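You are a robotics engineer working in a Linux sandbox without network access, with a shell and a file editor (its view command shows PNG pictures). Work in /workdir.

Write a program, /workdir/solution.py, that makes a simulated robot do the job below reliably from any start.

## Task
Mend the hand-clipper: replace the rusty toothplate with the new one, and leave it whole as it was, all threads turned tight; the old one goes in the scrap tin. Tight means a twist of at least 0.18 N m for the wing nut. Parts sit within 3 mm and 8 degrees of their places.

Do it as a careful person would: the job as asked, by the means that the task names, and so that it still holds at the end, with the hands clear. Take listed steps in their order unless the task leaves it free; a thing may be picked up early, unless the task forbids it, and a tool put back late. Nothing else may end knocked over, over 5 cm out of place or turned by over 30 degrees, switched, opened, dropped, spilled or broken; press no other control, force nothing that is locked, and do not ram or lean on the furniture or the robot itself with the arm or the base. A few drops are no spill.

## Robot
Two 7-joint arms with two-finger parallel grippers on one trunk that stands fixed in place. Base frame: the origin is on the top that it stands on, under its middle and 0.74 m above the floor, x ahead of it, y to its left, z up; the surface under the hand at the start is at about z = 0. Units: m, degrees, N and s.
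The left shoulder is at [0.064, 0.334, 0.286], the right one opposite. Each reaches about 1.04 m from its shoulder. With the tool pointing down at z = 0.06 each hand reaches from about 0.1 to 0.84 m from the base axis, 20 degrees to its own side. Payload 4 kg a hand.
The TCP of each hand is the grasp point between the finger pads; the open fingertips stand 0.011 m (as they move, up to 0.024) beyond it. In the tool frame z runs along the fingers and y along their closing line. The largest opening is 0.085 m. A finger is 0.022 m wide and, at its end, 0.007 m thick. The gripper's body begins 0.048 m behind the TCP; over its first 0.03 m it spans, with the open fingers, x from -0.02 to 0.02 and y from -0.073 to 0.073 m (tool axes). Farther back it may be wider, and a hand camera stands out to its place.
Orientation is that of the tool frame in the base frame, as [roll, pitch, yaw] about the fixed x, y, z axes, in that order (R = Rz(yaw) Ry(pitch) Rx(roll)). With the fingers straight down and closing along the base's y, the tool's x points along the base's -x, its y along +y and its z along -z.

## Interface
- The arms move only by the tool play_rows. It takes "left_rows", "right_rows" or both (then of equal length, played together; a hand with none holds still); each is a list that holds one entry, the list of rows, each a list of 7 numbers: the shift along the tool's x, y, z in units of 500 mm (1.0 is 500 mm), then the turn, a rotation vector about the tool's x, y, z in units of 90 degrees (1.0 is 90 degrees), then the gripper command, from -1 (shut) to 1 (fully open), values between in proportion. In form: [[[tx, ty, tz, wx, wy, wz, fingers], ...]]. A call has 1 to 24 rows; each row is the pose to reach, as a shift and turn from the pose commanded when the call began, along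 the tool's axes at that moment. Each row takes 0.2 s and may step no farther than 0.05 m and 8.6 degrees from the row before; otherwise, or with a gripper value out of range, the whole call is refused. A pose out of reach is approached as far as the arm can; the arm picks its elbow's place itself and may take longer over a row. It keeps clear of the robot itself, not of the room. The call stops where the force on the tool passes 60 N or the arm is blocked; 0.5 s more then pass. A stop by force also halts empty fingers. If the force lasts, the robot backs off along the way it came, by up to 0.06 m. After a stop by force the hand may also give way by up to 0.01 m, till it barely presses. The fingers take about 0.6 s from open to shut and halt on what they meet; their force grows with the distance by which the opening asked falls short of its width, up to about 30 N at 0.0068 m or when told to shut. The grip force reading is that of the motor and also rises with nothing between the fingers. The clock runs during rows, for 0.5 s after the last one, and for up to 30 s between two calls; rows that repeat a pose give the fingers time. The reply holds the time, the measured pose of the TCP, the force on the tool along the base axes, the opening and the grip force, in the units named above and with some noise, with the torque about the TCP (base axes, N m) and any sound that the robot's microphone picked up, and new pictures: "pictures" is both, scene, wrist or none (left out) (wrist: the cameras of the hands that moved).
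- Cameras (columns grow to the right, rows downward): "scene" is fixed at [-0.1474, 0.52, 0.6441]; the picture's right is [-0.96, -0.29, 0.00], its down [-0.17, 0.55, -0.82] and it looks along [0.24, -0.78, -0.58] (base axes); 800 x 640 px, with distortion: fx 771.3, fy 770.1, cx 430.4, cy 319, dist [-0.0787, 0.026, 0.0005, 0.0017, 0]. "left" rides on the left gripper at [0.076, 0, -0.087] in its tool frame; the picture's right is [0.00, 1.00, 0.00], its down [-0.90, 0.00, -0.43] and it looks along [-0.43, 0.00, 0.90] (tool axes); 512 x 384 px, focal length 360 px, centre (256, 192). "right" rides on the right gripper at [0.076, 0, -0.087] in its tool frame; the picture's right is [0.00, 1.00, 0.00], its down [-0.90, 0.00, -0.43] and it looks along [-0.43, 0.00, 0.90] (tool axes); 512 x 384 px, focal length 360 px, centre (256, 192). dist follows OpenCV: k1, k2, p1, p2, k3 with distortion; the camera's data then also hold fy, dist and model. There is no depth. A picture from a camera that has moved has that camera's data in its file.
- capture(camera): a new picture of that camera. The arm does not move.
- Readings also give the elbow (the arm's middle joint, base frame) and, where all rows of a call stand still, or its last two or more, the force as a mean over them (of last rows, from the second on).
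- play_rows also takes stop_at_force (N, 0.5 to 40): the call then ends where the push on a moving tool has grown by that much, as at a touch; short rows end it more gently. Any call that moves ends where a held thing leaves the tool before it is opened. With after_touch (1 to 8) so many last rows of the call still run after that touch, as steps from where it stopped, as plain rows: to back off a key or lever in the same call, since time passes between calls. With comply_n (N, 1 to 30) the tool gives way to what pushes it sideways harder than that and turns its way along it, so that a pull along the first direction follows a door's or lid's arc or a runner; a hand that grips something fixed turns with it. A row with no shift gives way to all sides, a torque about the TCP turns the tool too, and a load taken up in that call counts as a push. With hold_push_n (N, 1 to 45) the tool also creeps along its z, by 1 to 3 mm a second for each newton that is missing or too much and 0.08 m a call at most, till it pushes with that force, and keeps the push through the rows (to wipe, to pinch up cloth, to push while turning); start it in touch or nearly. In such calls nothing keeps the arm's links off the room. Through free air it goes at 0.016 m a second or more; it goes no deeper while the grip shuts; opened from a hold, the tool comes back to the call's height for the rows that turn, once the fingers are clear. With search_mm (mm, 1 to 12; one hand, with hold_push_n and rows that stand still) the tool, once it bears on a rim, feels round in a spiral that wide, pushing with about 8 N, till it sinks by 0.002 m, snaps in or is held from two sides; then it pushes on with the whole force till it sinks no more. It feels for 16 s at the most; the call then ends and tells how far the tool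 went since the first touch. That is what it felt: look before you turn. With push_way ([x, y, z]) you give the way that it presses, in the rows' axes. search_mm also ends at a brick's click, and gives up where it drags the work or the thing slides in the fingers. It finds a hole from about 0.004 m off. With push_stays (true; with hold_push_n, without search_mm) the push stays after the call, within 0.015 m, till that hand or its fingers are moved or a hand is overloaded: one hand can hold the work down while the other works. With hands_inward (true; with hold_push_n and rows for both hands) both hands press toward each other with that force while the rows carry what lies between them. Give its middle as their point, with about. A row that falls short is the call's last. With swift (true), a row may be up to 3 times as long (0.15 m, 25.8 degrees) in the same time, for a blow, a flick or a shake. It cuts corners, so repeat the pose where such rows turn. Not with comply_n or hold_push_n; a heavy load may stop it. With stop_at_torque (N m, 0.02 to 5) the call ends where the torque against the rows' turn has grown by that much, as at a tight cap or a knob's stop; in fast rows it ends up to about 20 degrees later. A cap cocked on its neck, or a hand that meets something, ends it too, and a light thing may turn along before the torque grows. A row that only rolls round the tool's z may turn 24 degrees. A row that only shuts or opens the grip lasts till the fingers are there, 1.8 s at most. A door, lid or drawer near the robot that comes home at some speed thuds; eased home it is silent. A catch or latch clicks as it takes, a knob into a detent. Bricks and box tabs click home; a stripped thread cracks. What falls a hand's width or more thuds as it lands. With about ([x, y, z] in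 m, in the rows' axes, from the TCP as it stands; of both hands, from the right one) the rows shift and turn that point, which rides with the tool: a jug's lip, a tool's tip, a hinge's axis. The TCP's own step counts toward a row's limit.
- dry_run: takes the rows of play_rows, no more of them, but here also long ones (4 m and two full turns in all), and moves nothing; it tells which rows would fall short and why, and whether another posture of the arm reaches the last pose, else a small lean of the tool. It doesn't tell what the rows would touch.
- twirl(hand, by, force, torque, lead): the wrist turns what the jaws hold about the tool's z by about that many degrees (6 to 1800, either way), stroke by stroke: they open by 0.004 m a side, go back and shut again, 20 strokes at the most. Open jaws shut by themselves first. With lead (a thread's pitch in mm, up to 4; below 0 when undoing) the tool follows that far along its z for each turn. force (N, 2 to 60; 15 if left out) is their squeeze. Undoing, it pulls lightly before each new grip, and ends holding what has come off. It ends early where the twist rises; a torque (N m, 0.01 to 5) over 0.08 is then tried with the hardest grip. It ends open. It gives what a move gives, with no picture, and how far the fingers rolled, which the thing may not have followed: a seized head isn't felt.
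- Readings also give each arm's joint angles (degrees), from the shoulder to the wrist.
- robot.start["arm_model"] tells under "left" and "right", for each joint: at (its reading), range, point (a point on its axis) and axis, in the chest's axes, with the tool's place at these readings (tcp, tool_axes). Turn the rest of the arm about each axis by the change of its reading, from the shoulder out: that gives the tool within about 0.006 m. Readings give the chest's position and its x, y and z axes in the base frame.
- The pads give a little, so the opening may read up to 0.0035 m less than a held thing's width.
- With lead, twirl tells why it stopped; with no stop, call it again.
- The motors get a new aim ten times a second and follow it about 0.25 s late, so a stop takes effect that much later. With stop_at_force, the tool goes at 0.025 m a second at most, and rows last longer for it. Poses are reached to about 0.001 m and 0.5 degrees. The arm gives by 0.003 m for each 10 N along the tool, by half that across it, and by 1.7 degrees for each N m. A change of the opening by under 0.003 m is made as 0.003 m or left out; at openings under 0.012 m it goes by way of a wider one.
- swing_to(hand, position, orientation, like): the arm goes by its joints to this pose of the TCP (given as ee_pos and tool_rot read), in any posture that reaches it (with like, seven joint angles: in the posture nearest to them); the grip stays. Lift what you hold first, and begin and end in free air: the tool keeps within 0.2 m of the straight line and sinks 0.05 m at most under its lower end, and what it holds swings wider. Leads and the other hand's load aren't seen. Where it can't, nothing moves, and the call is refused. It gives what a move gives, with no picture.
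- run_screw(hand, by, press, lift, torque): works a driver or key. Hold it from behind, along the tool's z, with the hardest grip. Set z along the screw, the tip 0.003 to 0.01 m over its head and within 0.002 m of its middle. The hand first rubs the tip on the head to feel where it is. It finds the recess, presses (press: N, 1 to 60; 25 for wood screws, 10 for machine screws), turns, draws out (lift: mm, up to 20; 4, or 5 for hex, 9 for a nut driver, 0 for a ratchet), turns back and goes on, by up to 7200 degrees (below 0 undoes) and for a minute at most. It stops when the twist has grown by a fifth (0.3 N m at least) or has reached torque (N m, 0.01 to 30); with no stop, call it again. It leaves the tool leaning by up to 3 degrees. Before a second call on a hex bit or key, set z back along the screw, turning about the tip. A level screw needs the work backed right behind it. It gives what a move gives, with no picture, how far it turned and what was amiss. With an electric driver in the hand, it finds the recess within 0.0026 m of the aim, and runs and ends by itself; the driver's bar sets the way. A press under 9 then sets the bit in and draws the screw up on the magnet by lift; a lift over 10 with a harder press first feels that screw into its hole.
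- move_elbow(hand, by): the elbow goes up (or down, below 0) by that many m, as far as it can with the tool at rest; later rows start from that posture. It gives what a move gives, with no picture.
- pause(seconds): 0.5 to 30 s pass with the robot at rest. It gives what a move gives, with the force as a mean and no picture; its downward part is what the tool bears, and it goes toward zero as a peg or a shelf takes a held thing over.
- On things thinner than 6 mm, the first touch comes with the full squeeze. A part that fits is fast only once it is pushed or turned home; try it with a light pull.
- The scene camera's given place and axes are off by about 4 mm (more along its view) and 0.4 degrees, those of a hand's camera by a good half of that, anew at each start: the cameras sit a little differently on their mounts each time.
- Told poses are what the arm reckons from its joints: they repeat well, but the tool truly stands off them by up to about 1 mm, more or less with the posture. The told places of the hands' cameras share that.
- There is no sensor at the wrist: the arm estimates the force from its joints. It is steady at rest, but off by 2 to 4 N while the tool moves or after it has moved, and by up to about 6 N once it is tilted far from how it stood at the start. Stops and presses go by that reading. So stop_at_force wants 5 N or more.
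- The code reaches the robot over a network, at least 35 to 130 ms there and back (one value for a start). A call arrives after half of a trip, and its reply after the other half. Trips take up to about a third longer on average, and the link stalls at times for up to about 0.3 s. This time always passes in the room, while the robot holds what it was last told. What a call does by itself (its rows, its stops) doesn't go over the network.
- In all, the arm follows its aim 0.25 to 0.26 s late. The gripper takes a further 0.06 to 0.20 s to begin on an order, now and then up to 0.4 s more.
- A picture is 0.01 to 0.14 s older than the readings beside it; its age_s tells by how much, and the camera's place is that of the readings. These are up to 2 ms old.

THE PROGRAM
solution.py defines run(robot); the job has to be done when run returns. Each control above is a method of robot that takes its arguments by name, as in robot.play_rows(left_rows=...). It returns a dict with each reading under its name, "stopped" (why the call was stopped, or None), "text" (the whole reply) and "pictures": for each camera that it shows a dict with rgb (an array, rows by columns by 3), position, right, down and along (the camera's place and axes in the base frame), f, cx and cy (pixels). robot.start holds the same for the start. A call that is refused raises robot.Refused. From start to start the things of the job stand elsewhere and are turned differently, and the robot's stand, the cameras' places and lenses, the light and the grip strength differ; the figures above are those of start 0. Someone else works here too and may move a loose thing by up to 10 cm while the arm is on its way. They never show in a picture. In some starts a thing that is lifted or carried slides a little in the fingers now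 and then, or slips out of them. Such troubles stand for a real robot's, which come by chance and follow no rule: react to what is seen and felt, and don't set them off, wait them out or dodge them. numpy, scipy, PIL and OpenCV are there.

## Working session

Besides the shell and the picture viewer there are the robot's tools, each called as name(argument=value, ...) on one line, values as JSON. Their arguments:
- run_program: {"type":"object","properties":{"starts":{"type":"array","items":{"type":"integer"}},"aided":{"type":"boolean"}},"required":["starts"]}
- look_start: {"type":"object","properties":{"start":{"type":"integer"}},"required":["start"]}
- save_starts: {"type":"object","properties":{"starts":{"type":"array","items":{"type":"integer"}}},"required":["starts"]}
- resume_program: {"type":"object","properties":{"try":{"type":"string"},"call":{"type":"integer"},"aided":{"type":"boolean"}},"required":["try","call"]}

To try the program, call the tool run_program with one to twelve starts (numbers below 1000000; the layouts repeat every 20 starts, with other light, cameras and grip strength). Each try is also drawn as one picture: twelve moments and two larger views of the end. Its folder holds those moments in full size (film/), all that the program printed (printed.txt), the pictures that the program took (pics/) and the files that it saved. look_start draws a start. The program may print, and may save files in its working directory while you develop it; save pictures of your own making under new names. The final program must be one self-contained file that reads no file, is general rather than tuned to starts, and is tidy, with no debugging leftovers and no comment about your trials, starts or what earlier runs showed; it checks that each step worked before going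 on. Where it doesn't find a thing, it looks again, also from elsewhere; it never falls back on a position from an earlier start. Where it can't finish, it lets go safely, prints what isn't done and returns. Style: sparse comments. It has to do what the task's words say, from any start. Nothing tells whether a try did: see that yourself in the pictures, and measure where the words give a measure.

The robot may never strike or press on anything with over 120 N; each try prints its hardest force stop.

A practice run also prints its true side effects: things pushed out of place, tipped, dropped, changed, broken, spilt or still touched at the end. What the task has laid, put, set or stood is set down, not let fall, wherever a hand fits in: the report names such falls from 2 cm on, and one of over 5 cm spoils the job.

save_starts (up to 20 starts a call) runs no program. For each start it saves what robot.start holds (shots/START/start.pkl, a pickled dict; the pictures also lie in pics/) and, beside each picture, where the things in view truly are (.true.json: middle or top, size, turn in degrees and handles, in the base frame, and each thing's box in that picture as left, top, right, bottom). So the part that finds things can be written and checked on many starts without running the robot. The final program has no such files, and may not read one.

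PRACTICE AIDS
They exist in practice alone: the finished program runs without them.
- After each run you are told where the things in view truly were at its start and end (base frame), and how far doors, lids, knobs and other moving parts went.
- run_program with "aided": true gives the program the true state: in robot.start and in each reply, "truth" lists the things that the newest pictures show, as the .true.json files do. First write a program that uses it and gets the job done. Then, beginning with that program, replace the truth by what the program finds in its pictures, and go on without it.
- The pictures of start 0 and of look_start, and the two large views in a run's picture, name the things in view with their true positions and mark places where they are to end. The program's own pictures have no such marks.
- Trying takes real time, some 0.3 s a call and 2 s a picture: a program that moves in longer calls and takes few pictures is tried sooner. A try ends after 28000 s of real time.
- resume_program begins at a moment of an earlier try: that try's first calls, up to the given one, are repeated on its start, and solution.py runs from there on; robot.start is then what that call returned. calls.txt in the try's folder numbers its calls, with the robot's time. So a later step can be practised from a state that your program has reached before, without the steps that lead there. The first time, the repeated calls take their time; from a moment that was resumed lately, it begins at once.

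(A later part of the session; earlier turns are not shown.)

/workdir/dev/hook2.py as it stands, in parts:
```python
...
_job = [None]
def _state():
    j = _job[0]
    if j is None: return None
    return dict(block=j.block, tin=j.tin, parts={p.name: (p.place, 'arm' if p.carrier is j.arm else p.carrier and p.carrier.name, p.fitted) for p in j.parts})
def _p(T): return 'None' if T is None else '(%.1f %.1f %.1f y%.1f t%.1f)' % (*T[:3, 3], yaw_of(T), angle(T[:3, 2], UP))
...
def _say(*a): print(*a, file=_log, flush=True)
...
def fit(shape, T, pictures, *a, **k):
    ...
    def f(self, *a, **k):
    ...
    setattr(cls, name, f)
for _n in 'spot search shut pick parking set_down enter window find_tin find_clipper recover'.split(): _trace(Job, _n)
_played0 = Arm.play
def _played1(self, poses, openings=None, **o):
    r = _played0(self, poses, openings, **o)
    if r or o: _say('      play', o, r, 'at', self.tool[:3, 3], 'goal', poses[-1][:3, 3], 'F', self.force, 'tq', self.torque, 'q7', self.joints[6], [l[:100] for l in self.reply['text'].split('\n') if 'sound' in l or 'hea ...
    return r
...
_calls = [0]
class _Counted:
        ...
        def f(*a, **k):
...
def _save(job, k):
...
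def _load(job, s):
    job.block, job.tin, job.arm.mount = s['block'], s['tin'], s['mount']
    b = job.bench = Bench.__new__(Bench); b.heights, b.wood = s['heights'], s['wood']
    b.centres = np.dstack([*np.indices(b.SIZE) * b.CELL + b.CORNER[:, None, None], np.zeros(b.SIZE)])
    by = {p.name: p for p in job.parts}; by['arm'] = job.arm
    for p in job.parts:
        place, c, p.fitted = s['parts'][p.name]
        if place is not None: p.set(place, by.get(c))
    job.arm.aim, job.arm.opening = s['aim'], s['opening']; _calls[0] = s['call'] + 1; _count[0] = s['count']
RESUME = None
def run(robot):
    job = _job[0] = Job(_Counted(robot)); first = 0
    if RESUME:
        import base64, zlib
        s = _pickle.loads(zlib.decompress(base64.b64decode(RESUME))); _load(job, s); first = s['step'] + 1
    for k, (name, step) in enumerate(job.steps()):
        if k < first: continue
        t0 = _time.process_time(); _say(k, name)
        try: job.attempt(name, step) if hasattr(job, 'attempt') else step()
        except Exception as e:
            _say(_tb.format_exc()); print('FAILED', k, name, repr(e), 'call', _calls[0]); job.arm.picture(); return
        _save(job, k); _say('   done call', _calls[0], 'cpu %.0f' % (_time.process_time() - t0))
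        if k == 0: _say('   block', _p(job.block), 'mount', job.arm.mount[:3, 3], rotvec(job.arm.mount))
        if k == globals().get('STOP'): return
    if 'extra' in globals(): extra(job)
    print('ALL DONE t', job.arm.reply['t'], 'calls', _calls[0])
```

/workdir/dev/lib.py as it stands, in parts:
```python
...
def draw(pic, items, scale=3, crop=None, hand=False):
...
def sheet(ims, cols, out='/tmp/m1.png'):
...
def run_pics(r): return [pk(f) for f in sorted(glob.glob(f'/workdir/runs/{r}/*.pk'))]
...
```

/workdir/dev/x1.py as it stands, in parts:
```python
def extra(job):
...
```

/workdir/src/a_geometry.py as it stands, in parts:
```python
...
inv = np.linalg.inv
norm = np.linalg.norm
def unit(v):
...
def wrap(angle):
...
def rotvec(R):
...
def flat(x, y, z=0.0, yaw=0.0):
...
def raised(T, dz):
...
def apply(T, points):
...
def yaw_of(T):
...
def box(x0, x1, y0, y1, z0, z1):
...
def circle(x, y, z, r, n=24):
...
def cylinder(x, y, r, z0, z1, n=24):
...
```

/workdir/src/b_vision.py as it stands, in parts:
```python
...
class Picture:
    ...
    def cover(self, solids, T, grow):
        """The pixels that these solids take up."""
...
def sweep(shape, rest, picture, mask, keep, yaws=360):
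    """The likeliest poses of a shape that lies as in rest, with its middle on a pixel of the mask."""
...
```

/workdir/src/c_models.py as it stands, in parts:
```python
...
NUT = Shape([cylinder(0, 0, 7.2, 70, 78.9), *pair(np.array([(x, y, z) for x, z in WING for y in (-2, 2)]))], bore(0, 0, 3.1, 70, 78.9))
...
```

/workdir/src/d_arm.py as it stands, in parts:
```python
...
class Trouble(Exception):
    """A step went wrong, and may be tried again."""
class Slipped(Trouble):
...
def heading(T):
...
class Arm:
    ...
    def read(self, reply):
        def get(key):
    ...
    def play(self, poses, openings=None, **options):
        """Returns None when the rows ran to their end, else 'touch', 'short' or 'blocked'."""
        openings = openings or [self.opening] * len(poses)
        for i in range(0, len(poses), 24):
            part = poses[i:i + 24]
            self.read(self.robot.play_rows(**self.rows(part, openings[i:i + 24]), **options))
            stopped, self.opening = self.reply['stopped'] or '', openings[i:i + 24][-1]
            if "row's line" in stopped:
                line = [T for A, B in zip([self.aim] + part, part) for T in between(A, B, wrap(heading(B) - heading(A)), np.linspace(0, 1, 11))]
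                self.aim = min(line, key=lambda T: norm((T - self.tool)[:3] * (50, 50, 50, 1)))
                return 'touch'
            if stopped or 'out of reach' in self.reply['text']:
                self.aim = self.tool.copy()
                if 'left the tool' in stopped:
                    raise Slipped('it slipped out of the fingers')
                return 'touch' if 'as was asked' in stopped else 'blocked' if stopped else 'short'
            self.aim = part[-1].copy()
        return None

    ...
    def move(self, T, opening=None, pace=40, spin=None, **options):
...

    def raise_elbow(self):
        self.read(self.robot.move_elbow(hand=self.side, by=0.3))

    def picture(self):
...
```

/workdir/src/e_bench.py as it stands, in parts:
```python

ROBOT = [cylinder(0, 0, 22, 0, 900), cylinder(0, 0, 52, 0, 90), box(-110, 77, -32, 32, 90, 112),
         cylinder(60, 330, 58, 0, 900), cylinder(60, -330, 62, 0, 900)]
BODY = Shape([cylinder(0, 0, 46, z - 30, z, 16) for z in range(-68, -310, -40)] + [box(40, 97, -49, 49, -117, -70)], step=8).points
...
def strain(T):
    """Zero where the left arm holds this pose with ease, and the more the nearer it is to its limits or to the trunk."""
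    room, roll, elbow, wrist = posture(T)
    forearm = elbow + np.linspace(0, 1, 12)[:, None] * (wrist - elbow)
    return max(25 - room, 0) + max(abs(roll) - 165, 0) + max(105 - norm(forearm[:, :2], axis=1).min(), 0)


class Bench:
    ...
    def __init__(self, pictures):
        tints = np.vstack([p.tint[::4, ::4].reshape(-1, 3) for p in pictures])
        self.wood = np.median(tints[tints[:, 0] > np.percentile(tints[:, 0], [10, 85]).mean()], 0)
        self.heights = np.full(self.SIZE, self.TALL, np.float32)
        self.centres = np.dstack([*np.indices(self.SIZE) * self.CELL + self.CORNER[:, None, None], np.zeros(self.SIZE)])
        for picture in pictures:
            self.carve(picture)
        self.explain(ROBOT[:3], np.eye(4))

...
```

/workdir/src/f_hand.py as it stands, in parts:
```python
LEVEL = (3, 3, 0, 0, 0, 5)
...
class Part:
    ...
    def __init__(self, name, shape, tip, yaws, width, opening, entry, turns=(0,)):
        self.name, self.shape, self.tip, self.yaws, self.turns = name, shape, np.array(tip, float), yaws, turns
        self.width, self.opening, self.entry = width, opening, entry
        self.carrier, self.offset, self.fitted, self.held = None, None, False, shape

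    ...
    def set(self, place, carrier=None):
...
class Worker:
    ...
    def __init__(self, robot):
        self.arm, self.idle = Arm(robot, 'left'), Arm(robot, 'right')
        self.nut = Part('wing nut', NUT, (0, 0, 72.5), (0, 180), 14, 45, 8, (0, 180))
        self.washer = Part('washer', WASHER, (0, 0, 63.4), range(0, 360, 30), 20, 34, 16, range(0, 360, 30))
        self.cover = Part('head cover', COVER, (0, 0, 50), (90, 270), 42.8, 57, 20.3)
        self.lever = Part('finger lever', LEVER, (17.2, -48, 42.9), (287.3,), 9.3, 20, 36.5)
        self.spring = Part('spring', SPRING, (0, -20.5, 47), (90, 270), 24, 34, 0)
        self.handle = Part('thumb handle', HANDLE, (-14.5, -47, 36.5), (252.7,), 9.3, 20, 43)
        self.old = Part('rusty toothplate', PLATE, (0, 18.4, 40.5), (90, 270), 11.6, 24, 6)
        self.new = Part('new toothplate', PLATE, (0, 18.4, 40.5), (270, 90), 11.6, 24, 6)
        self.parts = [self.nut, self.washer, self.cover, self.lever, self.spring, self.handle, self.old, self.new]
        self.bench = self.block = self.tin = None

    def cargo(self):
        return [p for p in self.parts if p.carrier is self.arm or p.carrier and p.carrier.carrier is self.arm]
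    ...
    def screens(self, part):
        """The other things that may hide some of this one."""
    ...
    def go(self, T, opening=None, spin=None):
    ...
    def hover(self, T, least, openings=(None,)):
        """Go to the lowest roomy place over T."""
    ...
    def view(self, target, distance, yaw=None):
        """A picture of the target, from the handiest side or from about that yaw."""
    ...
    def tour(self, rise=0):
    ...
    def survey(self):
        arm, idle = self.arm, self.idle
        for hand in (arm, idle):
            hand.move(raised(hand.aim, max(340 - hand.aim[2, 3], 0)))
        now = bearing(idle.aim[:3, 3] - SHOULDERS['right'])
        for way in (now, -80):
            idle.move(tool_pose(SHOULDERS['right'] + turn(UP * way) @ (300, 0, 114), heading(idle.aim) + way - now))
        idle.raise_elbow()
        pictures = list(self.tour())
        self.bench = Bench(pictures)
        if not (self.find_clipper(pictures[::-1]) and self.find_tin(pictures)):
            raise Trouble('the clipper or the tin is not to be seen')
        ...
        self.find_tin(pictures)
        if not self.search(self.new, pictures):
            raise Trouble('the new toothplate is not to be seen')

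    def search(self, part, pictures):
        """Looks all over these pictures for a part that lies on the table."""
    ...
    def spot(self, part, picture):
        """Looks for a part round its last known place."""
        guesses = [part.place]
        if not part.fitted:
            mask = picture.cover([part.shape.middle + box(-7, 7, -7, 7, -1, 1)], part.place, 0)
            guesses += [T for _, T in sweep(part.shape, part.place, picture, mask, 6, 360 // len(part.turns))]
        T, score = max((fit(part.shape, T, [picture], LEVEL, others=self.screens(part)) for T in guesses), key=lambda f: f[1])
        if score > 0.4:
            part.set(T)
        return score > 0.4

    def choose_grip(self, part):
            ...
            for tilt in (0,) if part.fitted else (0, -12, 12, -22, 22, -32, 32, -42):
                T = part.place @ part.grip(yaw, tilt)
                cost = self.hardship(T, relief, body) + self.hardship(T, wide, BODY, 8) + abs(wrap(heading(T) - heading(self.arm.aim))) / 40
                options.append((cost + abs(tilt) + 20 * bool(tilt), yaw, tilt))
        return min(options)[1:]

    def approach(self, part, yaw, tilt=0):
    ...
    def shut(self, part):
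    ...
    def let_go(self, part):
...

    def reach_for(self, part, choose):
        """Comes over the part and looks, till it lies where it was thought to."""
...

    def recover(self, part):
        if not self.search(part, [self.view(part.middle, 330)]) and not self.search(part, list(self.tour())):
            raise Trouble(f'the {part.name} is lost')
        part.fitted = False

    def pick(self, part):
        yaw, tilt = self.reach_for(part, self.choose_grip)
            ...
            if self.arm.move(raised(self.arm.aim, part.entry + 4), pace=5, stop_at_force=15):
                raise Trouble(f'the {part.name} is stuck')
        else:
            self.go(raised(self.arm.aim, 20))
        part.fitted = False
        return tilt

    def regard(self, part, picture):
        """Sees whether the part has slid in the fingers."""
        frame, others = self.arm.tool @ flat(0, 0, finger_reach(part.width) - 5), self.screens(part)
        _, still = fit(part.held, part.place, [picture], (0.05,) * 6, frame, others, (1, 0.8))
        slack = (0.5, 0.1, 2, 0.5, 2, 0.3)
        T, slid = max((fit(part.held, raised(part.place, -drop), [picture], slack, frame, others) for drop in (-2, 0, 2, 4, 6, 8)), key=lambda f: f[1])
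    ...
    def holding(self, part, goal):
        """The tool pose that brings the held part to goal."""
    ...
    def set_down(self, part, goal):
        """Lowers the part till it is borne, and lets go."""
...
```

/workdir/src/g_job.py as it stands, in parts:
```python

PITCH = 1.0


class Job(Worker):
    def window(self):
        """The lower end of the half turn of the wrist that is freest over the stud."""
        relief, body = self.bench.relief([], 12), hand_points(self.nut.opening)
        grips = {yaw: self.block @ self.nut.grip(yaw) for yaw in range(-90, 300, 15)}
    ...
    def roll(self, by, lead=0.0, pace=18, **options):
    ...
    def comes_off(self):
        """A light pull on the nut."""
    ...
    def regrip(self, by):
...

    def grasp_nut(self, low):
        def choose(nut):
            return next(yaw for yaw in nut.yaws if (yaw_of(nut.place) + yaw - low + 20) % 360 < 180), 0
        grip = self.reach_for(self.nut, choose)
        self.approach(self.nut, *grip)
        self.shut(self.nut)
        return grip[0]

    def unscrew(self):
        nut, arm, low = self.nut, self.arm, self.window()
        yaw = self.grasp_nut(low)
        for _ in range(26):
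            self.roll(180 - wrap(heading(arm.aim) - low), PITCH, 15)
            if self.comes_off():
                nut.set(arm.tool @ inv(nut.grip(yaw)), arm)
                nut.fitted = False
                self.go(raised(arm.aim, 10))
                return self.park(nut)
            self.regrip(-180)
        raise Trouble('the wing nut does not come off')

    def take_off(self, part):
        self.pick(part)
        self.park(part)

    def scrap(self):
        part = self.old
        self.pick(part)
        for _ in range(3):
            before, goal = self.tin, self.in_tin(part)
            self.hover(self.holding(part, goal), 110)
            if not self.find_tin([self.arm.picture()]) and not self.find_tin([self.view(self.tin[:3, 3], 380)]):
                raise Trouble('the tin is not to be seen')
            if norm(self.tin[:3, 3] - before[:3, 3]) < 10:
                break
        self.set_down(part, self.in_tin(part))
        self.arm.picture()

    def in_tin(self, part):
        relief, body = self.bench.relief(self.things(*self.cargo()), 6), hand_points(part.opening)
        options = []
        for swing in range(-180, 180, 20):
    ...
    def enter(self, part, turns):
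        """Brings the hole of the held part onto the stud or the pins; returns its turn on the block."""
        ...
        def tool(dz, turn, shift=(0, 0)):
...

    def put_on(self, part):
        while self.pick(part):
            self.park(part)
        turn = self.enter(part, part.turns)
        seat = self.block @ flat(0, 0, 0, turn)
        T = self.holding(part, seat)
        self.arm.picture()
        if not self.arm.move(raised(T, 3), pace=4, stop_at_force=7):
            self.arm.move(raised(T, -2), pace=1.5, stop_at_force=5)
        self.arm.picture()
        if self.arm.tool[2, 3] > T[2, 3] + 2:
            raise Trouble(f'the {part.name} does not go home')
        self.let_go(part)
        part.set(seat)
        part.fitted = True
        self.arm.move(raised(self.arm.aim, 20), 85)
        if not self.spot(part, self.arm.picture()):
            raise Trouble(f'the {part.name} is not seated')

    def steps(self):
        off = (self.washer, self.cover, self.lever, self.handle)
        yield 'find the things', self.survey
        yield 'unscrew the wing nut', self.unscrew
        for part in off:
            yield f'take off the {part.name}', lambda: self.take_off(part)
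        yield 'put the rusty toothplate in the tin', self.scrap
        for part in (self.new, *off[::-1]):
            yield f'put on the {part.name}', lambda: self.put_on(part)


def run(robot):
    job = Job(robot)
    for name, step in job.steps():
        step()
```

```bash
cd /workdir; python - <<'E'
s=open('src/d_arm.py').read()
s=s.replace("'touch' if 'as was asked' in stopped","'touch' if 'asked' in stopped")
s=s.replace('''    def raise_elbow(self):''','''    def twist(self):
        """The torque about the vertical, as a mean at rest."""
        readings = []
        for _ in range(3):
            self.read(self.robot.pause(seconds=0.5))
            readings.append(self.torque[2])
        return np.mean(readings)

    def raise_elbow(self):''')
open('src/d_arm.py','w').write(s)
s=open('src/e_bench.py').read()
s=s.replace('''ROBOT = [cylinder(0, 0, 22, 0, 900), cylinder(0, 0, 52, 0, 90), box(-110, 77, -32, 32, 90, 112),
         cylinder(60, 330, 58, 0, 900), cylinder(60, -330, 62, 0, 900)]''','''POLE = np.array([(0, 0, 110), (-54, 0, 310), (-215, 0, 900)], float)
ROBOT = [cylinder(0, 0, 52, 0, 90), box(-110, 77, -32, 32, 90, 112), *(np.vstack([circle(*a, 22), circle(*b, 22)]) for a, b in zip(POLE, POLE[1:])),
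         cylinder(60, 330, 58, 0, 900), cylinder(60, -330, 62, 0, 900)]''')
s=s.replace("ROBOT[:3]","ROBOT[:4]")
s=s.replace("max(105 - norm(forearm[:, :2], axis=1).min(), 0)","max(100 - gap, 0)")
s=s.replace("    return max(25 - room","    gap = norm(np.cross(forearm - POLE[0], unit(POLE[2] - POLE[0])), axis=1).min()\n    return max(25 - room")
open('src/e_bench.py','w').write(s)

s=open('src/f_hand.py').read()
s=s.replace('''        guesses = [part.place]
        if not part.fitted:
            mask = picture.cover([part.shape.middle + box(-7, 7, -7, 7, -1, 1)], part.place, 0)
            guesses += [T for _, T in sweep(part.shape, part.place, picture, mask, 6, 360 // len(part.turns))]
        T, score = max((fit(part.shape, T, [picture], LEVEL, others=self.screens(part)) for T in guesses), key=lambda f: f[1])
''','''        guesses, slack = [part.place], LEVEL
        if not part.fitted:
            mask = picture.cover([part.shape.middle + box(-7, 7, -7, 7, -1, 1)], part.place, 0)
            guesses += [T for _, T in sweep(part.shape, part.place, picture, mask, 6, 360 // len(part.turns))]
        elif part is self.nut:
            guesses, slack = [self.block @ flat(0, 0, z, yaw) for z in (0, 2.5, 5, 7.5) for yaw in range(0, 180, 15)], (0.1, 0.1, 2, 0, 0, 8)
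        T, score = max((fit(part.shape, T, [picture], slack, others=self.screens(part)) for T in guesses), key=lambda f: f[1])
''')
s=s.replace('''        """Sees whether the part has slid in the fingers."""
''','''        """Sees whether the part has slid in the fingers."""
        if self.arm.width < part.width - 5:
            raise Slipped(f'the {part.name} is no longer held')
''')
s=s.replace("self.carrier, self.offset, self.fitted, self.held = None, None, False, shape","self.carrier = self.offset = None\n        self.held, self.fitted, self.faulty, self.lost = shape, False, False, False")
s=s.replace('''        part.fitted = False

    def pick''','''        part.fitted = part.lost = False

    def pick''')
s=s.replace('''                raise Trouble(f'the {part.name} is stuck')
        else:
            self.go(raised(self.arm.aim, 20))
        part.fitted = False
''','''                raise Trouble(f'the {part.name} is stuck')
        else:
            self.go(raised(self.arm.aim, 20))
        part.fitted = part.faulty = False
''')
s=s.replace('''        if not self.search(self.new, pictures):
            raise Trouble('the new toothplate is not to be seen')
''','''        if not self.search(self.new, pictures):
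            self.recover(self.new)
''')
s=s.replace('''        if not self.search(part, [self.view(part.middle, 330)]) and not self.search(part, list(self.tour())):
''','''        if not (part.place is not None and self.search(part, [self.view(part.middle, 330)]) or self.search(part, list(self.tour(20)))):
''')
open('src/f_hand.py','w').write(s)

s=open('src/g_job.py').read()
s=s.replace("PITCH = 1.0","PITCH, TWIST = 1.0, 0.55")
i=s.index("    def grasp_nut"); j=s.index("    def take_off")
s=s[:i]+'''    def grasp_nut(self, low):
        """Takes the nut on the stud with the wrist in the half turn from low."""
        nut, arm = self.nut, self.arm
        self.reach_for(nut, lambda _: (low + 90 - yaw_of(self.block), 0), self.block)
        yaw = next(yaw for yaw in nut.yaws if (yaw_of(nut.place) + yaw - low + 10) % 360 < 180)
        self.approach(nut, yaw)
        self.shut(nut)
        return yaw

    def unscrew(self):
        nut, arm, low = self.nut, self.arm, self.window()
        yaw = self.grasp_nut(low)
        self.tight = False
        for _ in range(26):
            self.roll(90 - wrap(heading(arm.aim) - low - 90), PITCH, 15)
            if self.comes_off():
                nut.set(arm.tool @ inv(nut.grip(yaw)), arm)
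                nut.fitted = nut.faulty = False
                return self.go(raised(arm.aim, 10))
            self.regrip(-180)
        raise Trouble('the wing nut does not come off')

    def start_nut(self):
        nut, arm, low = self.nut, self.arm, self.window()
        self.enter(nut, [low + 180 - heading(self.holding(nut, self.block))])
        for _ in range(3):
            arm.move(raised(arm.aim, -1.5))
            self.roll(-180, PITCH, 12)
            if not self.comes_off():
                self.let_go(nut)
                nut.fitted = True
                return
            self.roll(180)
            arm.move(raised(arm.aim, -8), pace=1.5, stop_at_force=5)
        raise Trouble('the wing nut does not catch the thread')

    def tighten(self):
        nut, arm, low = self.nut, self.arm, self.window()
        self.grasp_nut(low)
        lowest = (self.block @ nut.grip(0))[2, 3] - 0.5
        slack, snug = arm.twist(), False
        for _ in range(60):
            room = 90 + wrap(heading(arm.aim) - low - 90)
            if room < 12:
                self.regrip(180)
            elif not snug:
                snug = self.roll(-room, PITCH * (arm.aim[2, 3] > lowest), 10, stop_at_torque=0.45) and arm.tool[2, 3] < lowest + 3
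            else:
                self.roll(-12)
                if arm.twist() - slack > TWIST:
                    self.tight = True
                    self.roll(1.5)
                    return self.let_go(nut)
        raise Trouble('the wing nut does not get tight')

'''+s[j:]
i=s.index("    def take_off"); j=s.index("    def scrap")
s=s[:i]+s[j:]
s=s.replace('''        part = self.old
        self.pick(part)
        for''','''        part = self.old
        for''')
s=s.replace('''        self.set_down(part, self.in_tin(part))
        self.arm.picture()
''','''        self.set_down(part, self.in_tin(part))
        self.spot(part, self.arm.picture())

    def scrapped(self):
        return not self.old.carrier and (np.abs(apply(inv(self.tin), self.old.middle)) < (48, 36, 24)).all()
''')
i=s.index("    def put_on")
s=s[:i]+'''    def put_on(self, part):
        arm = self.arm
        turn = self.enter(part, part.turns)
        seat = self.block @ flat(0, 0, 0, turn)
        T = self.holding(part, seat)
        if arm.aim[2, 3] < T[2, 3] + 4 or not arm.move(raised(T, 3), pace=4, stop_at_force=7):
            arm.move(raised(T, -2), pace=1.5, stop_at_force=5)
        if arm.tool[2, 3] > T[2, 3] + 2:
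            raise Trouble(f'the {part.name} does not go home')
        self.let_go(part)
        part.set(seat)
        part.fitted = True
        arm.move(raised(arm.aim, 20), 85)
        part.faulty = not self.spot(part, arm.picture())

    def next_step(self):
        """What is to be done now, as its name, a method and the method's arguments."""
        if self.block is None:
            return 'find the things', self.survey
        for part in self.parts:
            if part.lost:
                return f'find the {part.name}', self.recover, part
        order = [self.new, self.handle, self.lever, self.cover, self.washer, self.nut]
        stack = [p for p in [self.old] + order if p.fitted]
        held = next((p for p in self.parts if p.carrier is self.arm), None)
        sound = stack == order[:len(stack)] and not any(p.faulty for p in stack)
        wanted = None if not sound else self.old if not self.scrapped() else order[len(stack)] if stack != order else None
        if held is self.old and wanted is held:
            return 'put the rusty toothplate in the tin', self.scrap
        if held and held is wanted and self.straight:
            return (f'put on the {held.name}', self.start_nut) if held is self.nut else (f'put on the {held.name}', self.put_on, held)
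        if held:
            return f'lay the {held.name} aside', self.park, held
        if not sound:
            return ('unscrew the wing nut', self.unscrew) if stack[-1] is self.nut else (f'take off the {stack[-1].name}', self.pick, stack[-1])
        if wanted:
            return f'pick up the {wanted.name}', self.pick, wanted
        if not self.tight:
            return 'tighten the wing nut', self.tighten
        return None

    def mend(self, trouble):
        """Gets the hand into free air again."""
        self.straight = False
        if isinstance(trouble, Slipped):
            for part in self.cargo()[::-1]:
                part.set(part.place)
                part.lost, part.fitted = True, False
        if not self.cargo():
            self.arm.grip(max(self.arm.opening, min(self.arm.width + 12, 85)))
        self.arm.move(raised(self.arm.aim, np.clip(135 - self.arm.aim[2, 3], 0, 60)), pace=5, stop_at_force=20)

    def work(self):
        troubles = 0
        while step := self.next_step():
            try:
                self.arm.raise_elbow()
                step[1](*step[2:])
            except Trouble as trouble:
                print(f'{step[0]}: {trouble}')
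                troubles += 1
                if troubles > 20:
                    return print('Not done:', step[0])
                self.mend(trouble)
        self.go(raised(self.arm.aim, 80))


def run(robot):
    Job(robot).work()
'''
s=s.replace("class Job(Worker):\n","class Job(Worker):\n    tight = False\n\n")
open('src/g_job.py','w').write(s)
s=open('src/f_hand.py').read()
s=s.replace("        self.bench = self.block = self.tin = None\n","        self.bench = self.block = self.tin = None\n        self.straight = False\n")
s=s.replace("        return tilt\n","        self.straight = not tilt\n")
i=s.index("    def reach_for"); j=s.index("    def recover")
s=s[:i]+'''    def reach_for(self, part, choose, base=None):
        """Comes over the part and looks, till it lies where it was thought to."""
        for _ in range(4):
            grip, before = choose(part), part.middle
            self.hover((part.place if base is None else base) @ part.grip(*grip), 45, (85, 60, part.opening))
            if not self.spot(part, self.arm.picture()):
                self.recover(part)
            elif norm((part.middle - before)[:2]) < 8:
                return choose(part)
        raise Trouble(f'the {part.name} is not where it seemed to be')

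'''+s[j:]
s=s.replace('''        T = part.place @ part.grip(yaw, tilt)
        self.go(raised(T, 22), part.opening)
''','''        T = part.place @ part.grip(yaw, tilt)
        if abs(wrap(heading(T) - heading(self.arm.aim))) > 10:
            self.hover(T, 45, (part.opening,))
        self.go(raised(T, 22), part.opening)
''')
open('src/f_hand.py','w').write(s)

s=open('dev/hook2.py').read()
s=s.replace("p.carrier and p.carrier.name, p.fitted) for p in j.parts})","p.carrier and p.carrier.name, p.fitted) for p in j.parts},\n                flags={p.name: (p.faulty, p.lost) for p in j.parts}, straight=j.straight, tight=j.tight)")
s=s.replace("    job.arm.aim, job.arm.opening =","    for p in job.parts: p.faulty, p.lost = s['flags'][p.name]\n    job.straight, job.tight = s['straight'], s['tight']\n    job.arm.aim, job.arm.opening =")
s=s.replace("'spot search shut pick parking set_down enter window find_tin find_clipper recover'","'spot search pick parking set_down enter recover'")
s=s.replace("    if r or o: _say(","    if r or (o and 'stop_at_torque' not in o): _say(")
i=s.index("def run(robot)")
s=s[:i]+'''_k = [0]; _t0 = [0]
class _Stop(Exception): pass
_next = Job.next_step
def _next1(job):
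    if job.bench is not None: _save(job, _k[0])
    if _k[0] == 1: _say('   block', _p(job.block), 'mount', job.arm.mount[:3, 3], rotvec(job.arm.mount))
    if _k[0] == globals().get('STOP'): raise _Stop()
    s = _next(job); _say(_k[0], s and s[0], '| call', _calls[0], 't %.0f' % job.arm.reply['t'], 'cpu %.0f' % _time.process_time()); _k[0] += 1
    return s
Job.next_step = _next1
_mend = Job.mend; _troubles = [0]
def _mend1(job, trouble):
    _say('   TROUBLE', repr(trouble), 'call', _calls[0], 'at', _p(job.arm.tool), _tb.format_tb(trouble.__traceback__)[-1].split('\\n')[0][-30:])
    held = job.cargo(); _mend(job, trouble); _troubles[0] += 1
    if isinstance(trouble, Slipped):
        job.arm.picture()
        _say('   truth', [(t['name'], t.get('centre'), t['yaw'], t.get('tilt'), t.get('foot_top_z')) for t in _last[0] or [] if any(t['name'].endswith(p.name) for p in held)])
    if _troubles[0] >= globals().get('MAXT', 4): raise _Stop()
Job.mend = _mend1
_twist = Arm.twist
def _twist1(self):
    r = _twist(self); _say('      twist %.2f' % r, 'h %.0f' % heading(self.tool), 'z %.1f' % self.tool[2, 3]); return r
Arm.twist = _twist1
def run(robot):
    job = _job[0] = Job(_Counted(robot))
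    if RESUME:
        import base64, zlib
        s = _pickle.loads(zlib.decompress(base64.b64decode(RESUME))); _load(job, s); _k[0] = s['step']
    try:
        job.work(); print('DONE' if job.tight else 'NOT DONE', 'steps', _k[0])
    except _Stop:
        print('stopped at', _k[0])
        if 'extra' in globals(): extra(job)
    except Exception as e:
        _say(_tb.format_exc()); print('CRASH', _k[0], repr(e), 'call', _calls[0])
'''
open('dev/hook2.py','w').write(s)
E
dev/build.sh
```

```text
(no output)
```

run_program(starts=[16], aided=true)

```text
start 16: the program ran to its end; ended at 1108 s after 681 calls; force stops 0; side effects: none; picture: runs/019_start16/film.png
truly, at the start (base frame, m): new toothplate middle [0.301, -0.064, 0.007], turned -4.0 degrees; thumb handle middle [0.222, -0.229, 0.044], turned 0.0 degrees; finger lever middle [0.253, -0.224, 0.047], turned 0.0 degrees; head cover middle [0.24, -0.166, 0.051], turned 0.0 degrees; brass washer middle [0.24, -0.165, 0.066], turned 0.0 degrees; wing nut middle [0.24, -0.165, 0.079], turned 0.0 degrees; rusty toothplate middle [0.24, -0.143, 0.042], turned 0.0 degrees; scrap tin top [0.27, 0.105, 0.004], turned -90.0 degrees; clipper leaflet middle [0.546, -0.275, 0.133], turned -90.0 degrees; scrap tin middle [0.27, 0.105, 0.012], turned -90.0 degrees
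truly, at the end (base frame, m): thumb handle middle [0.223, -0.23, 0.044], turned 1.0 degrees; finger lever middle [0.253, -0.224, 0.047], turned 0.0 degrees; head cover middle [0.241, -0.167, 0.051], turned 0.0 degrees; brass washer middle [0.241, -0.165, 0.065], turned 22.0 degrees; wing nut middle [0.24, -0.165, 0.079], turned 87.0 degrees; scrap tin middle [0.27, 0.105, 0.012], turned -90.0 degrees; clipper leaflet middle [0.546, -0.275, 0.133], turned -90.0 degrees
tighten the wing nut: the wing nut does not get tight
DONE steps 30
```

```bash
cd /workdir; cat runs/019_start16/log.txt | grep -v "      block\|None at" | cut -c1-170 | tail -70
```

```text
   t385 spot #40 new toothplate (240.6 -166.3 0.0 y0.0 t0.0) w85.1 True
15 pick up the thumb handle | call 274 t 385 cpu 29
   t388 spot #41 thumb handle (188.5 -9.4 -35.0 y-30.6 t0.0) w85.1 True
   t396 pick #42 thumb handle (188.5 -8.8 -14.7 y-30.7 t0.1) w9.6 None
16 put on the thumb handle | call 285 t 396 cpu 30
      regard #43 thumb handle still 0.46 slid 0.49 d [-0.14 -0.02 -0.89] [-0.18 -1.43 -0.28]  true-est [-1.   1.9  0.3] tilt 0
      regard #44 thumb handle still 0.40 slid 0.50 d [-0.24 -0.22 -0.08] [0.39 0.55 0.57]  true-est [-0.9  1.9  0.1] tilt 0
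   t407 enter #44 thumb handle (240.7 -166.4 36.3 y0.1 t0.3) w9.6 0
      play {'stop_at_force': 5} touch at [ 226.1 -213.5   61.4] goal [ 225.95 -213.4    59.3 ] F [-0.7  0.9  0.8] tq [ 0.05  0.06 -0.01] q7 -137.0 []
   t414 spot #45 thumb handle (241.1 -166.3 0.0 y0.0 t0.0) w85.1 True
17 pick up the finger lever | call 304 t 414 cpu 31
   t429 spot #46 finger lever (50.6 -154.3 -41.5 y29.7 t0.0) w85.1 True
   t434 pick #47 finger lever (51.1 -154.9 -21.3 y29.7 t0.0) w9.6 None
18 put on the finger lever | call 316 t 434 cpu 32
      regard #48 finger lever still 0.58 slid 0.65 d [0.03 0.   0.25] [-0.02 -0.28  0.29]  true-est [-0.3  0.8 -0.3] tilt 0
      regard #49 finger lever still 0.29 slid 0.62 d [0.19 0.18 4.74] [-0.36  1.56  0.36] SLID true-est [-0.6  1.  -1.2] tilt 2
   t446 enter #49 finger lever (240.5 -164.9 29.1 y-0.1 t0.2) w9.6 0
      play {'stop_at_force': 5} touch at [ 257.7 -212.2   73.2] goal [ 257.96 -212.59   70.24] F [ 0.3 -0.2 -0.4] tq [ 0.06  0.18 -0.19] q7 166.7 []
   t453 spot #50 finger lever (240.5 -165.1 0.0 y0.2 t0.0) w85.1 True
19 pick up the head cover | call 334 t 453 cpu 32
   t456 spot #51 head cover (355.9 -161.3 -40.0 y-0.0 t0.0) w85.1 True
   t465 pick #52 head cover (355.5 -161.8 -20.7 y0.0 t0.1) w42.9 None
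20 put on the head cover | call 347 t 465 cpu 32
      regard #53 head cover still 0.75 slid 0.77 d [-0.18 -0.07  0.06] [-0.   -0.06  0.11]  true-est [-0.7  1.4 -0.1] tilt 1
      regard #54 head cover still 0.69 slid 0.76 d [-0.18 -0.09 -0.26] [-0.    0.01  0.01]  true-est [-0.1  0.3 -0.4] tilt 0
   t488 enter #54 head cover (240.7 -165.8 13.6 y0.0 t0.2) w42.9 0
   t494 spot #55 head cover (240.9 -166.4 0.0 y0.0 t0.0) w85.1 True
21 pick up the washer | call 371 t 494 cpu 33
   t506 spot #56 washer (139.9 -163.8 -62.0 y-1.1 t0.0) w85.1 False
   t508 search #57 washer (148.8 -96.4 -62.0 y-14.3 t0.0) w85.1 True
   t508 recover #57 washer (148.8 -96.4 -62.0 y-14.3 t0.0) w85.1 None
   t517 spot #58 washer (148.0 -97.2 -62.0 y-4.4 t0.0) w85.1 True
   t525 pick #59 washer (148.0 -96.6 -41.9 y-4.2 t0.0) w18.4 None
22 put on the washer | call 389 t 525 cpu 34
      regard #60 washer still 0.74 slid 0.78 d [-0.4  -0.09  0.48] [-0.05 -0.15  0.  ]  true-est [-0.1  0.6  0.5] tilt 1
      regard #61 washer still 0.72 slid 0.74 d [-0.38  0.03  0.41] [-0.04 -0.09  0.  ]  true-est [-0.3  1.8 -0.1] tilt 0
   t532 enter #61 washer (239.7 -166.1 9.6 y-0.2 t0.2) w18.4 0
   t538 spot #62 washer (241.1 -165.8 0.0 y-1.1 t0.0) w85.1 True
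23 pick up the wing nut | call 404 t 538 cpu 34
   t548 spot #63 wing nut (225.0 -56.6 -70.0 y-21.0 t0.0) w85.1 True
   t556 pick #64 wing nut (225.9 -57.2 -49.6 y-20.8 t0.0) w14.1 None
24 put on the wing nut | call 416 t 556 cpu 35
      regard #65 wing nut still 0.18 slid 0.38 d [-0.05  0.19  1.85] [ 0.32 -0.09 -0.17] SLID true-est [1.7 0.4 1.8] tilt 0
      regard #66 wing nut still 0.38 slid 0.48 d [-0.23  0.19  0.2 ] [ 0.34 -1.33 -0.31]  true-est [1.6 0.2 1.6] tilt 1
      play {'stop_at_force': 5} touch at [ 240.7 -166.5  104.9] goal [ 241.29 -166.27   99.55] F [-0.5  0.5  2. ] tq [ 0.06 -0.15 -0.04] q7 -36.4 []
   t570 enter #66 wing nut (240.2 -166.4 6.3 y180.0 t0.3) w14.1 180.10115909857308
25 tighten the wing nut | call 431 t 578 cpu 35
   t582 spot #67 wing nut (242.8 -167.7 4.4 y-0.1 t0.4) w84.8 False
   t584 search #68 wing nut (148.4 -160.3 -70.0 y177.9 t0.0) w84.8 True
   t584 recover #68 wing nut (148.4 -160.3 -70.0 y177.9 t0.0) w84.8 None
   t586 spot #69 wing nut (148.3 -160.7 -70.0 y178.8 t0.0) w84.8 True
      twist -0.18 h -2 z 27.0
   TROUBLE Trouble('the wing nut does not get tight') call 566 at (149.0 -160.6 27.5 y179.8 t179.8) ion.py", line 1058, in tighten
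26 pick up the wing nut | call 568 t 902 cpu 37
   t904 spot #70 wing nut (148.0 -161.4 -70.0 y-12.0 t0.0) w85.1 True
   t911 pick #71 wing nut (148.3 -162.1 -49.6 y-12.6 t0.0) w14.1 None
27 put on the wing nut | call 578 t 911 cpu 37
      regard #72 wing nut still 0.17 slid 0.32 d [-0.11  0.26  0.64] [0.82 0.27 0.  ]  true-est [ 0.8  0.2 -0.1] tilt 0
      regard #73 wing nut still 0.26 slid 0.47 d [0.08 0.28 1.11] [ 0.88  0.56 -0.07] SLID true-est [1.5 0.5 1.8] tilt 0
      play {'stop_at_force': 5} touch at [ 241.3 -165.6  104.6] goal [ 241.1  -165.8    98.91] F [-0.8  0.8  1.7] tq [-0.14 -0.03 -0.14] q7 -44.8 []
   t926 enter #73 wing nut (240.8 -164.9 6.7 y179.5 t0.4) w14.1 179.3092163335147
28 tighten the wing nut | call 597 t 934 cpu 37
   t938 spot #74 wing nut (240.6 -165.8 6.5 y-0.6 t0.0) w84.8 True
      twist -0.11 h -1 z 103.7
      play {'stop_at_torque': 0.45} touch at [ 240.3 -165.7   97.6] goal [ 240.62 -165.76   97.11] F [-0.4  0.7 -0.2] tq [-0.11  0.02 -0.29] q7 33.6 []
      twist 0.16 h 98 z 97.6
      twist 0.25 h 87 z 97.7
      twist 0.42 h 75 z 97.7
      twist 0.50 h 63 z 97.7
29 None | call 680 t 1107 cpu 38
```

```bash
cd /workdir; ls -l --time-style=full-iso runs/019_start16/*.pk | awk '{print $7,$9}' | sed -n '1p;7p;11p;12p;13p;40p;66p;69p;70p;74p' | cut -c1-60; ls -ld --time-style=full-iso runs/01[3-9]*/calls.txt | awk '{print $7,$9}' | cut -c1-60; grep "^[0-9]" runs/019_start16/log.txt | head -16; cat > /tmp/a.py <<'E'
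exec(open('/workdir/dev/lib.py').read())
P=run_pics('019_start16')
ims=[]
for k in (63,64,65,66,67,74):
    p=P[k-1]; st=P[k if k in(63,64,74) and k<len(P) else k-1].d['state']; T=st['parts']['wing nut'][0]
    if k==64: T=p.tool@inv(P[64].tool)@P[64].d['state']['parts']['wing nut'][0]
    if k==74: T=flat(240.6,-165.8,6.5,-0.6)
    ims.append(draw(p,[(NUT,T)],3.2,(150,150)))
sheet(ims,3)
E
python /tmp/a.py
```

```text
02:10:55.961181613 runs/019_start16/001_tour-survey.pk
02:11:29.346023152 runs/019_start16/007_tour-survey.pk
02:12:08.965866750 runs/019_start16/011_view-survey.pk
02:12:26.023359831 runs/019_start16/012_reach_for-grasp_nut.
02:16:09.259278151 runs/019_start16/013_set_down-f.pk
02:19:52.025594356 runs/019_start16/040_put_on-work.pk
02:24:03.766153145 runs/019_start16/066_sight-enter.pk
02:24:27.645090894 runs/019_start16/069_reach_for-grasp_nut.
02:30:20.479410021 runs/019_start16/070_reach_for-pick.pk
02:31:01.313811878 runs/019_start16/074_reach_for-grasp_nut.
00:00:00.000000000 runs/013_start5/calls.txt
00:00:00.000000000 runs/014_start5/calls.txt
00:00:00.000000000 runs/015_start5/calls.txt
00:00:00.000000000 runs/016_start5/calls.txt
00:00:00.000000000 runs/017_start5/calls.txt
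00:00:00.000000000 runs/018_start5/calls.txt
00:00:00.000000000 runs/019_start16/calls.txt
0 find the things | call 0 t 0 cpu 1
1 unscrew the wing nut | call 43 t 62 cpu 22
2 lay the wing nut aside | call 131 t 218 cpu 22
3 take off the washer | call 140 t 227 cpu 23
4 lay the washer aside | call 152 t 238 cpu 23
5 take off the head cover | call 162 t 247 cpu 23
6 lay the head cover aside | call 171 t 258 cpu 23
7 take off the finger lever | call 181 t 268 cpu 24
8 lay the finger lever aside | call 191 t 282 cpu 24
9 take off the thumb handle | call 203 t 302 cpu 26
10 lay the thumb handle aside | call 215 t 328 cpu 26
11 take off the rusty toothplate | call 225 t 339 cpu 27
12 put the rusty toothplate in the tin | call 233 t 347 cpu 27
13 pick up the new toothplate | call 244 t 359 cpu 29
14 put on the new toothplate | call 254 t 368 cpu 29
15 pick up the thumb handle | call 274 t 385 cpu 29
```

View /tmp/m1.png

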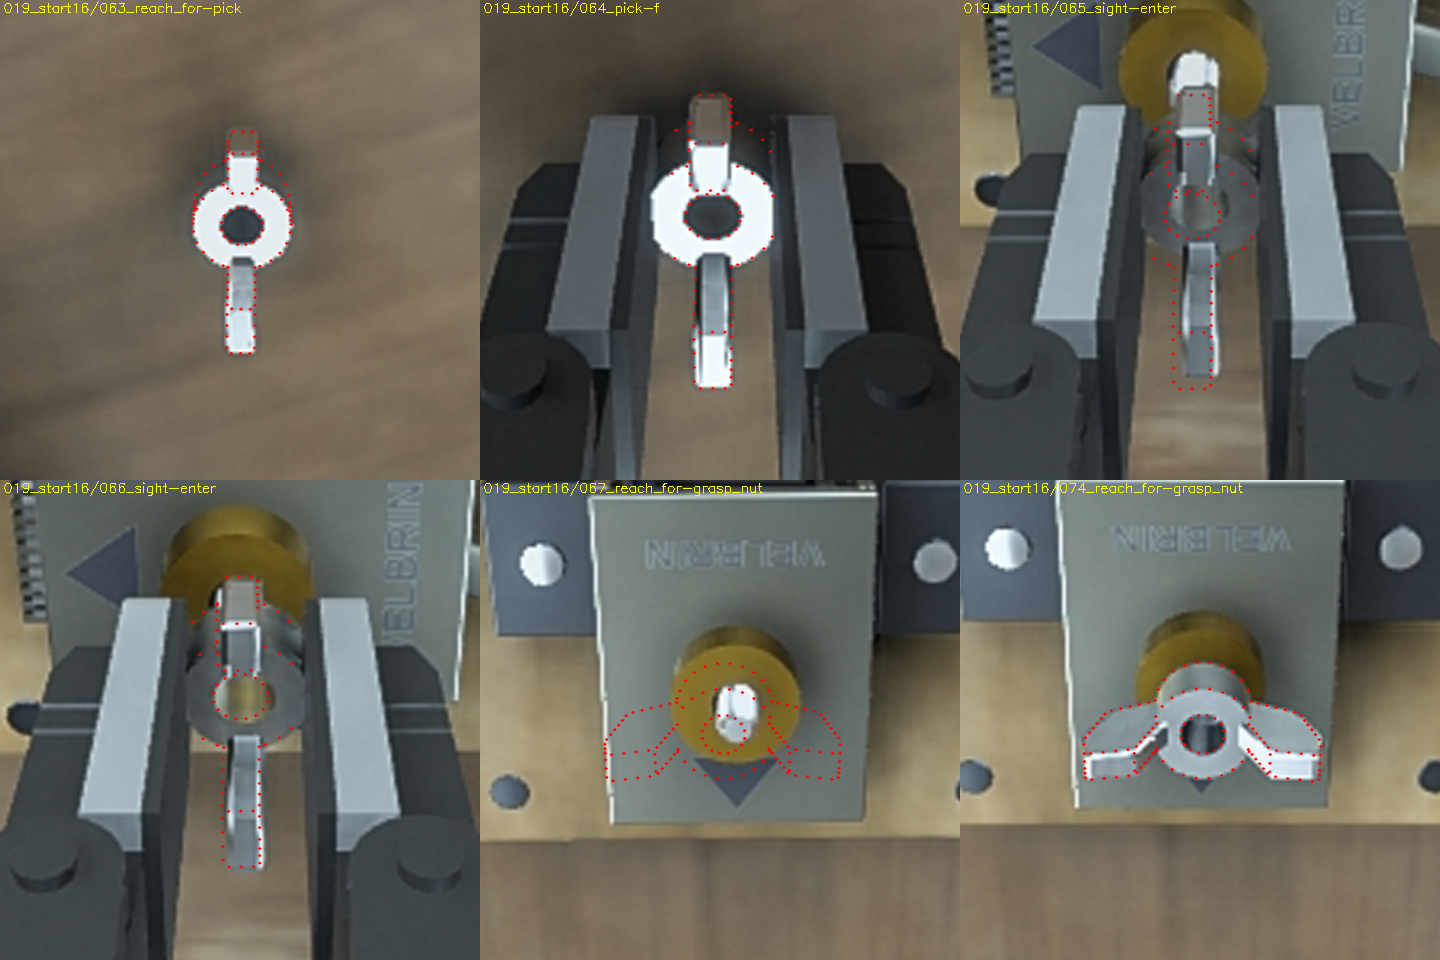

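```bash
cd /workdir; cat > /tmp/a.py <<'E'
exec(open('/workdir/dev/lib.py').read())
P=run_pics('019_start16')
D=[inv(p.tool)@p.told for p in P]; m=np.median([d[:3,3] for d in D],0); R0=D[0][:3,:3]; print(m, rotvec(R0), R0.round(4))
for p,d in list(zip(P,D))[34:68]: print(p.name[12:32],d[:3,3]-m, rotvec(R0.T@d[:3,:3]), p.d['pic'].get('age_s'))
E
python /tmp/a.py; sed -n '/^24 put/,/^25/p' runs/019_start16/log.txt | cut -c1-170;  sed -n '424,432p' runs/019_start16/calls.txt
```

```text
[ 75.55   0.1  -86.3 ] [-20.03 -20.1   88.33] [[ 0.   -0.9  -0.43]
 [ 1.    0.   -0.  ]
 [ 0.   -0.43  0.9 ]]
035_scrap-work [-0.05  0.02  0.3 ] [ 0.05  0.15 -0.01] 0.052
036_reach_for-pick [-0.26  0.25 -0.01] [-0.02  0.13  0.06] 0.026
037_pick-f [-0.13  0.04 -0.04] [ 0.05  0.13 -0.01] 0.042
038_sight-enter [-0.1   0.   -0.05] [0.06 0.15 0.02] 0.056
039_sight-enter [-0.5   0.21 -0.11] [0.07 0.08 0.07] 0.047
040_put_on-work [-0.16  0.11  0.2 ] [0.02 0.19 0.08] 0.056
041_reach_for-pick [-0.51 -0.2   0.1 ] [0.08 0.16 0.01] 0.034
042_pick-f [ 0.05  0.16 -0.03] [0.17 0.09 0.05] 0.055
043_sight-enter [-0.02 -0.12 -0.1 ] [0.11 0.12 0.03] 0.039
044_sight-enter [-0.41  0.19 -0.1 ] [ 0.13  0.14 -0.  ] 0.038
045_put_on-work [ 0.02  0.26 -0.17] [0.09 0.16 0.03] 0.039
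046_reach_for-pick [0.   0.09 0.2 ] [-0.01  0.07 -0.02] 0.052
047_pick-f [ 0.   -0.16  0.13] [-0.05  0.1   0.02] 0.032
048_sight-enter [-0.2  -0.3   0.46] [0.05 0.21 0.06] 0.029
049_sight-enter [0.14 0.1  0.06] [0.01 0.08 0.04] 0.04
050_put_on-work [ 0.05 -0.15 -0.02] [0.02 0.13 0.04] 0.033
051_reach_for-pick [0.3  0.06 0.6 ] [0.18 0.12 0.04] 0.048
052_pick-f [ 0.05 -0.05  0.03] [0.02 0.18 0.04] 0.051
053_sight-enter [-0.05 -0.11 -0.11] [0.06 0.17 0.07] 0.046
054_sight-enter [-0.05 -0.08 -0.24] [ 0.01  0.13 -0.03] 0.046
055_put_on-work [ 0.15 -0.1   0.33] [ 0.03  0.17 -0.  ] 0.025
056_reach_for-pick [-0.21 -0.32 -0.07] [0.04 0.09 0.01] 0.03
057_view-recover [-0.39 -0.35 -0.07] [ 0.09  0.18 -0.01] 0.036
058_reach_for-pick [ 0.05 -0.11 -0.1 ] [0.06 0.18 0.1 ] 0.048
059_pick-f [-0.06  0.02 -0.03] [0.11 0.17 0.01] 0.045
060_sight-enter [-0.05 -0.22  0.  ] [0.07 0.19 0.09] 0.038
061_sight-enter [ 0.05  0.1  -0.3 ] [ 0.09  0.16 -0.03] 0.047
062_put_on-work [-0.4   0.15  0.03] [ 0.05  0.16 -0.  ] 0.035
063_reach_for-pick [-0.13 -0.45  0.2 ] [0.01 0.06 0.01] 0.047
064_pick-f [-0.19 -0.52 -0.1 ] [-0.03  0.06 -0.05] 0.051
065_sight-enter [0.2  0.18 0.33] [0.19 0.14 0.01] 0.029
066_sight-enter [-0.    0.05  0.09] [ 0.18  0.12 -0.02] 0.05
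067_reach_for-grasp_ [ 0.35  0.05 -0.04] [ 0.12 -0.06 -0.07] 0.029
068_view-recover [ 0.09 -0.1  -0.03] [ 0.13 -0.06 -0.04] 0.026
24 put on the wing nut | call 416 t 556 cpu 35
      block 0.68 [-0.18 -0.23] -0.00
      regard #65 wing nut still 0.18 slid 0.38 d [-0.05  0.19  1.85] [ 0.32 -0.09 -0.17] SLID true-est [1.7 0.4 1.8] tilt 0
      block 0.66 [0.07 0.1 ] -0.02
      regard #66 wing nut still 0.38 slid 0.48 d [-0.23  0.19  0.2 ] [ 0.34 -1.33 -0.31]  true-est [1.6 0.2 1.6] tilt 1
      play {'stop_at_force': 5} touch at [ 240.7 -166.5  104.9] goal [ 241.29 -166.27   99.55] F [-0.5  0.5  2. ] tq [ 0.06 -0.15 -0.04] q7 -36.4 []
   t570 enter #66 wing nut (240.2 -166.4 6.3 y180.0 t0.3) w14.1 180.10115909857308
25 tighten the wing nut | call 431 t 578 cpu 35
424 568.2 s play_rows
425 570.0 s play_rows
426 570.7 s play_rows
427 574.3 s play_rows
428 575.1 s play_rows
429 575.8 s play_rows
430 577.0 s play_rows
431 577.7 s play_rows
432 578.6 s move_elbow
```

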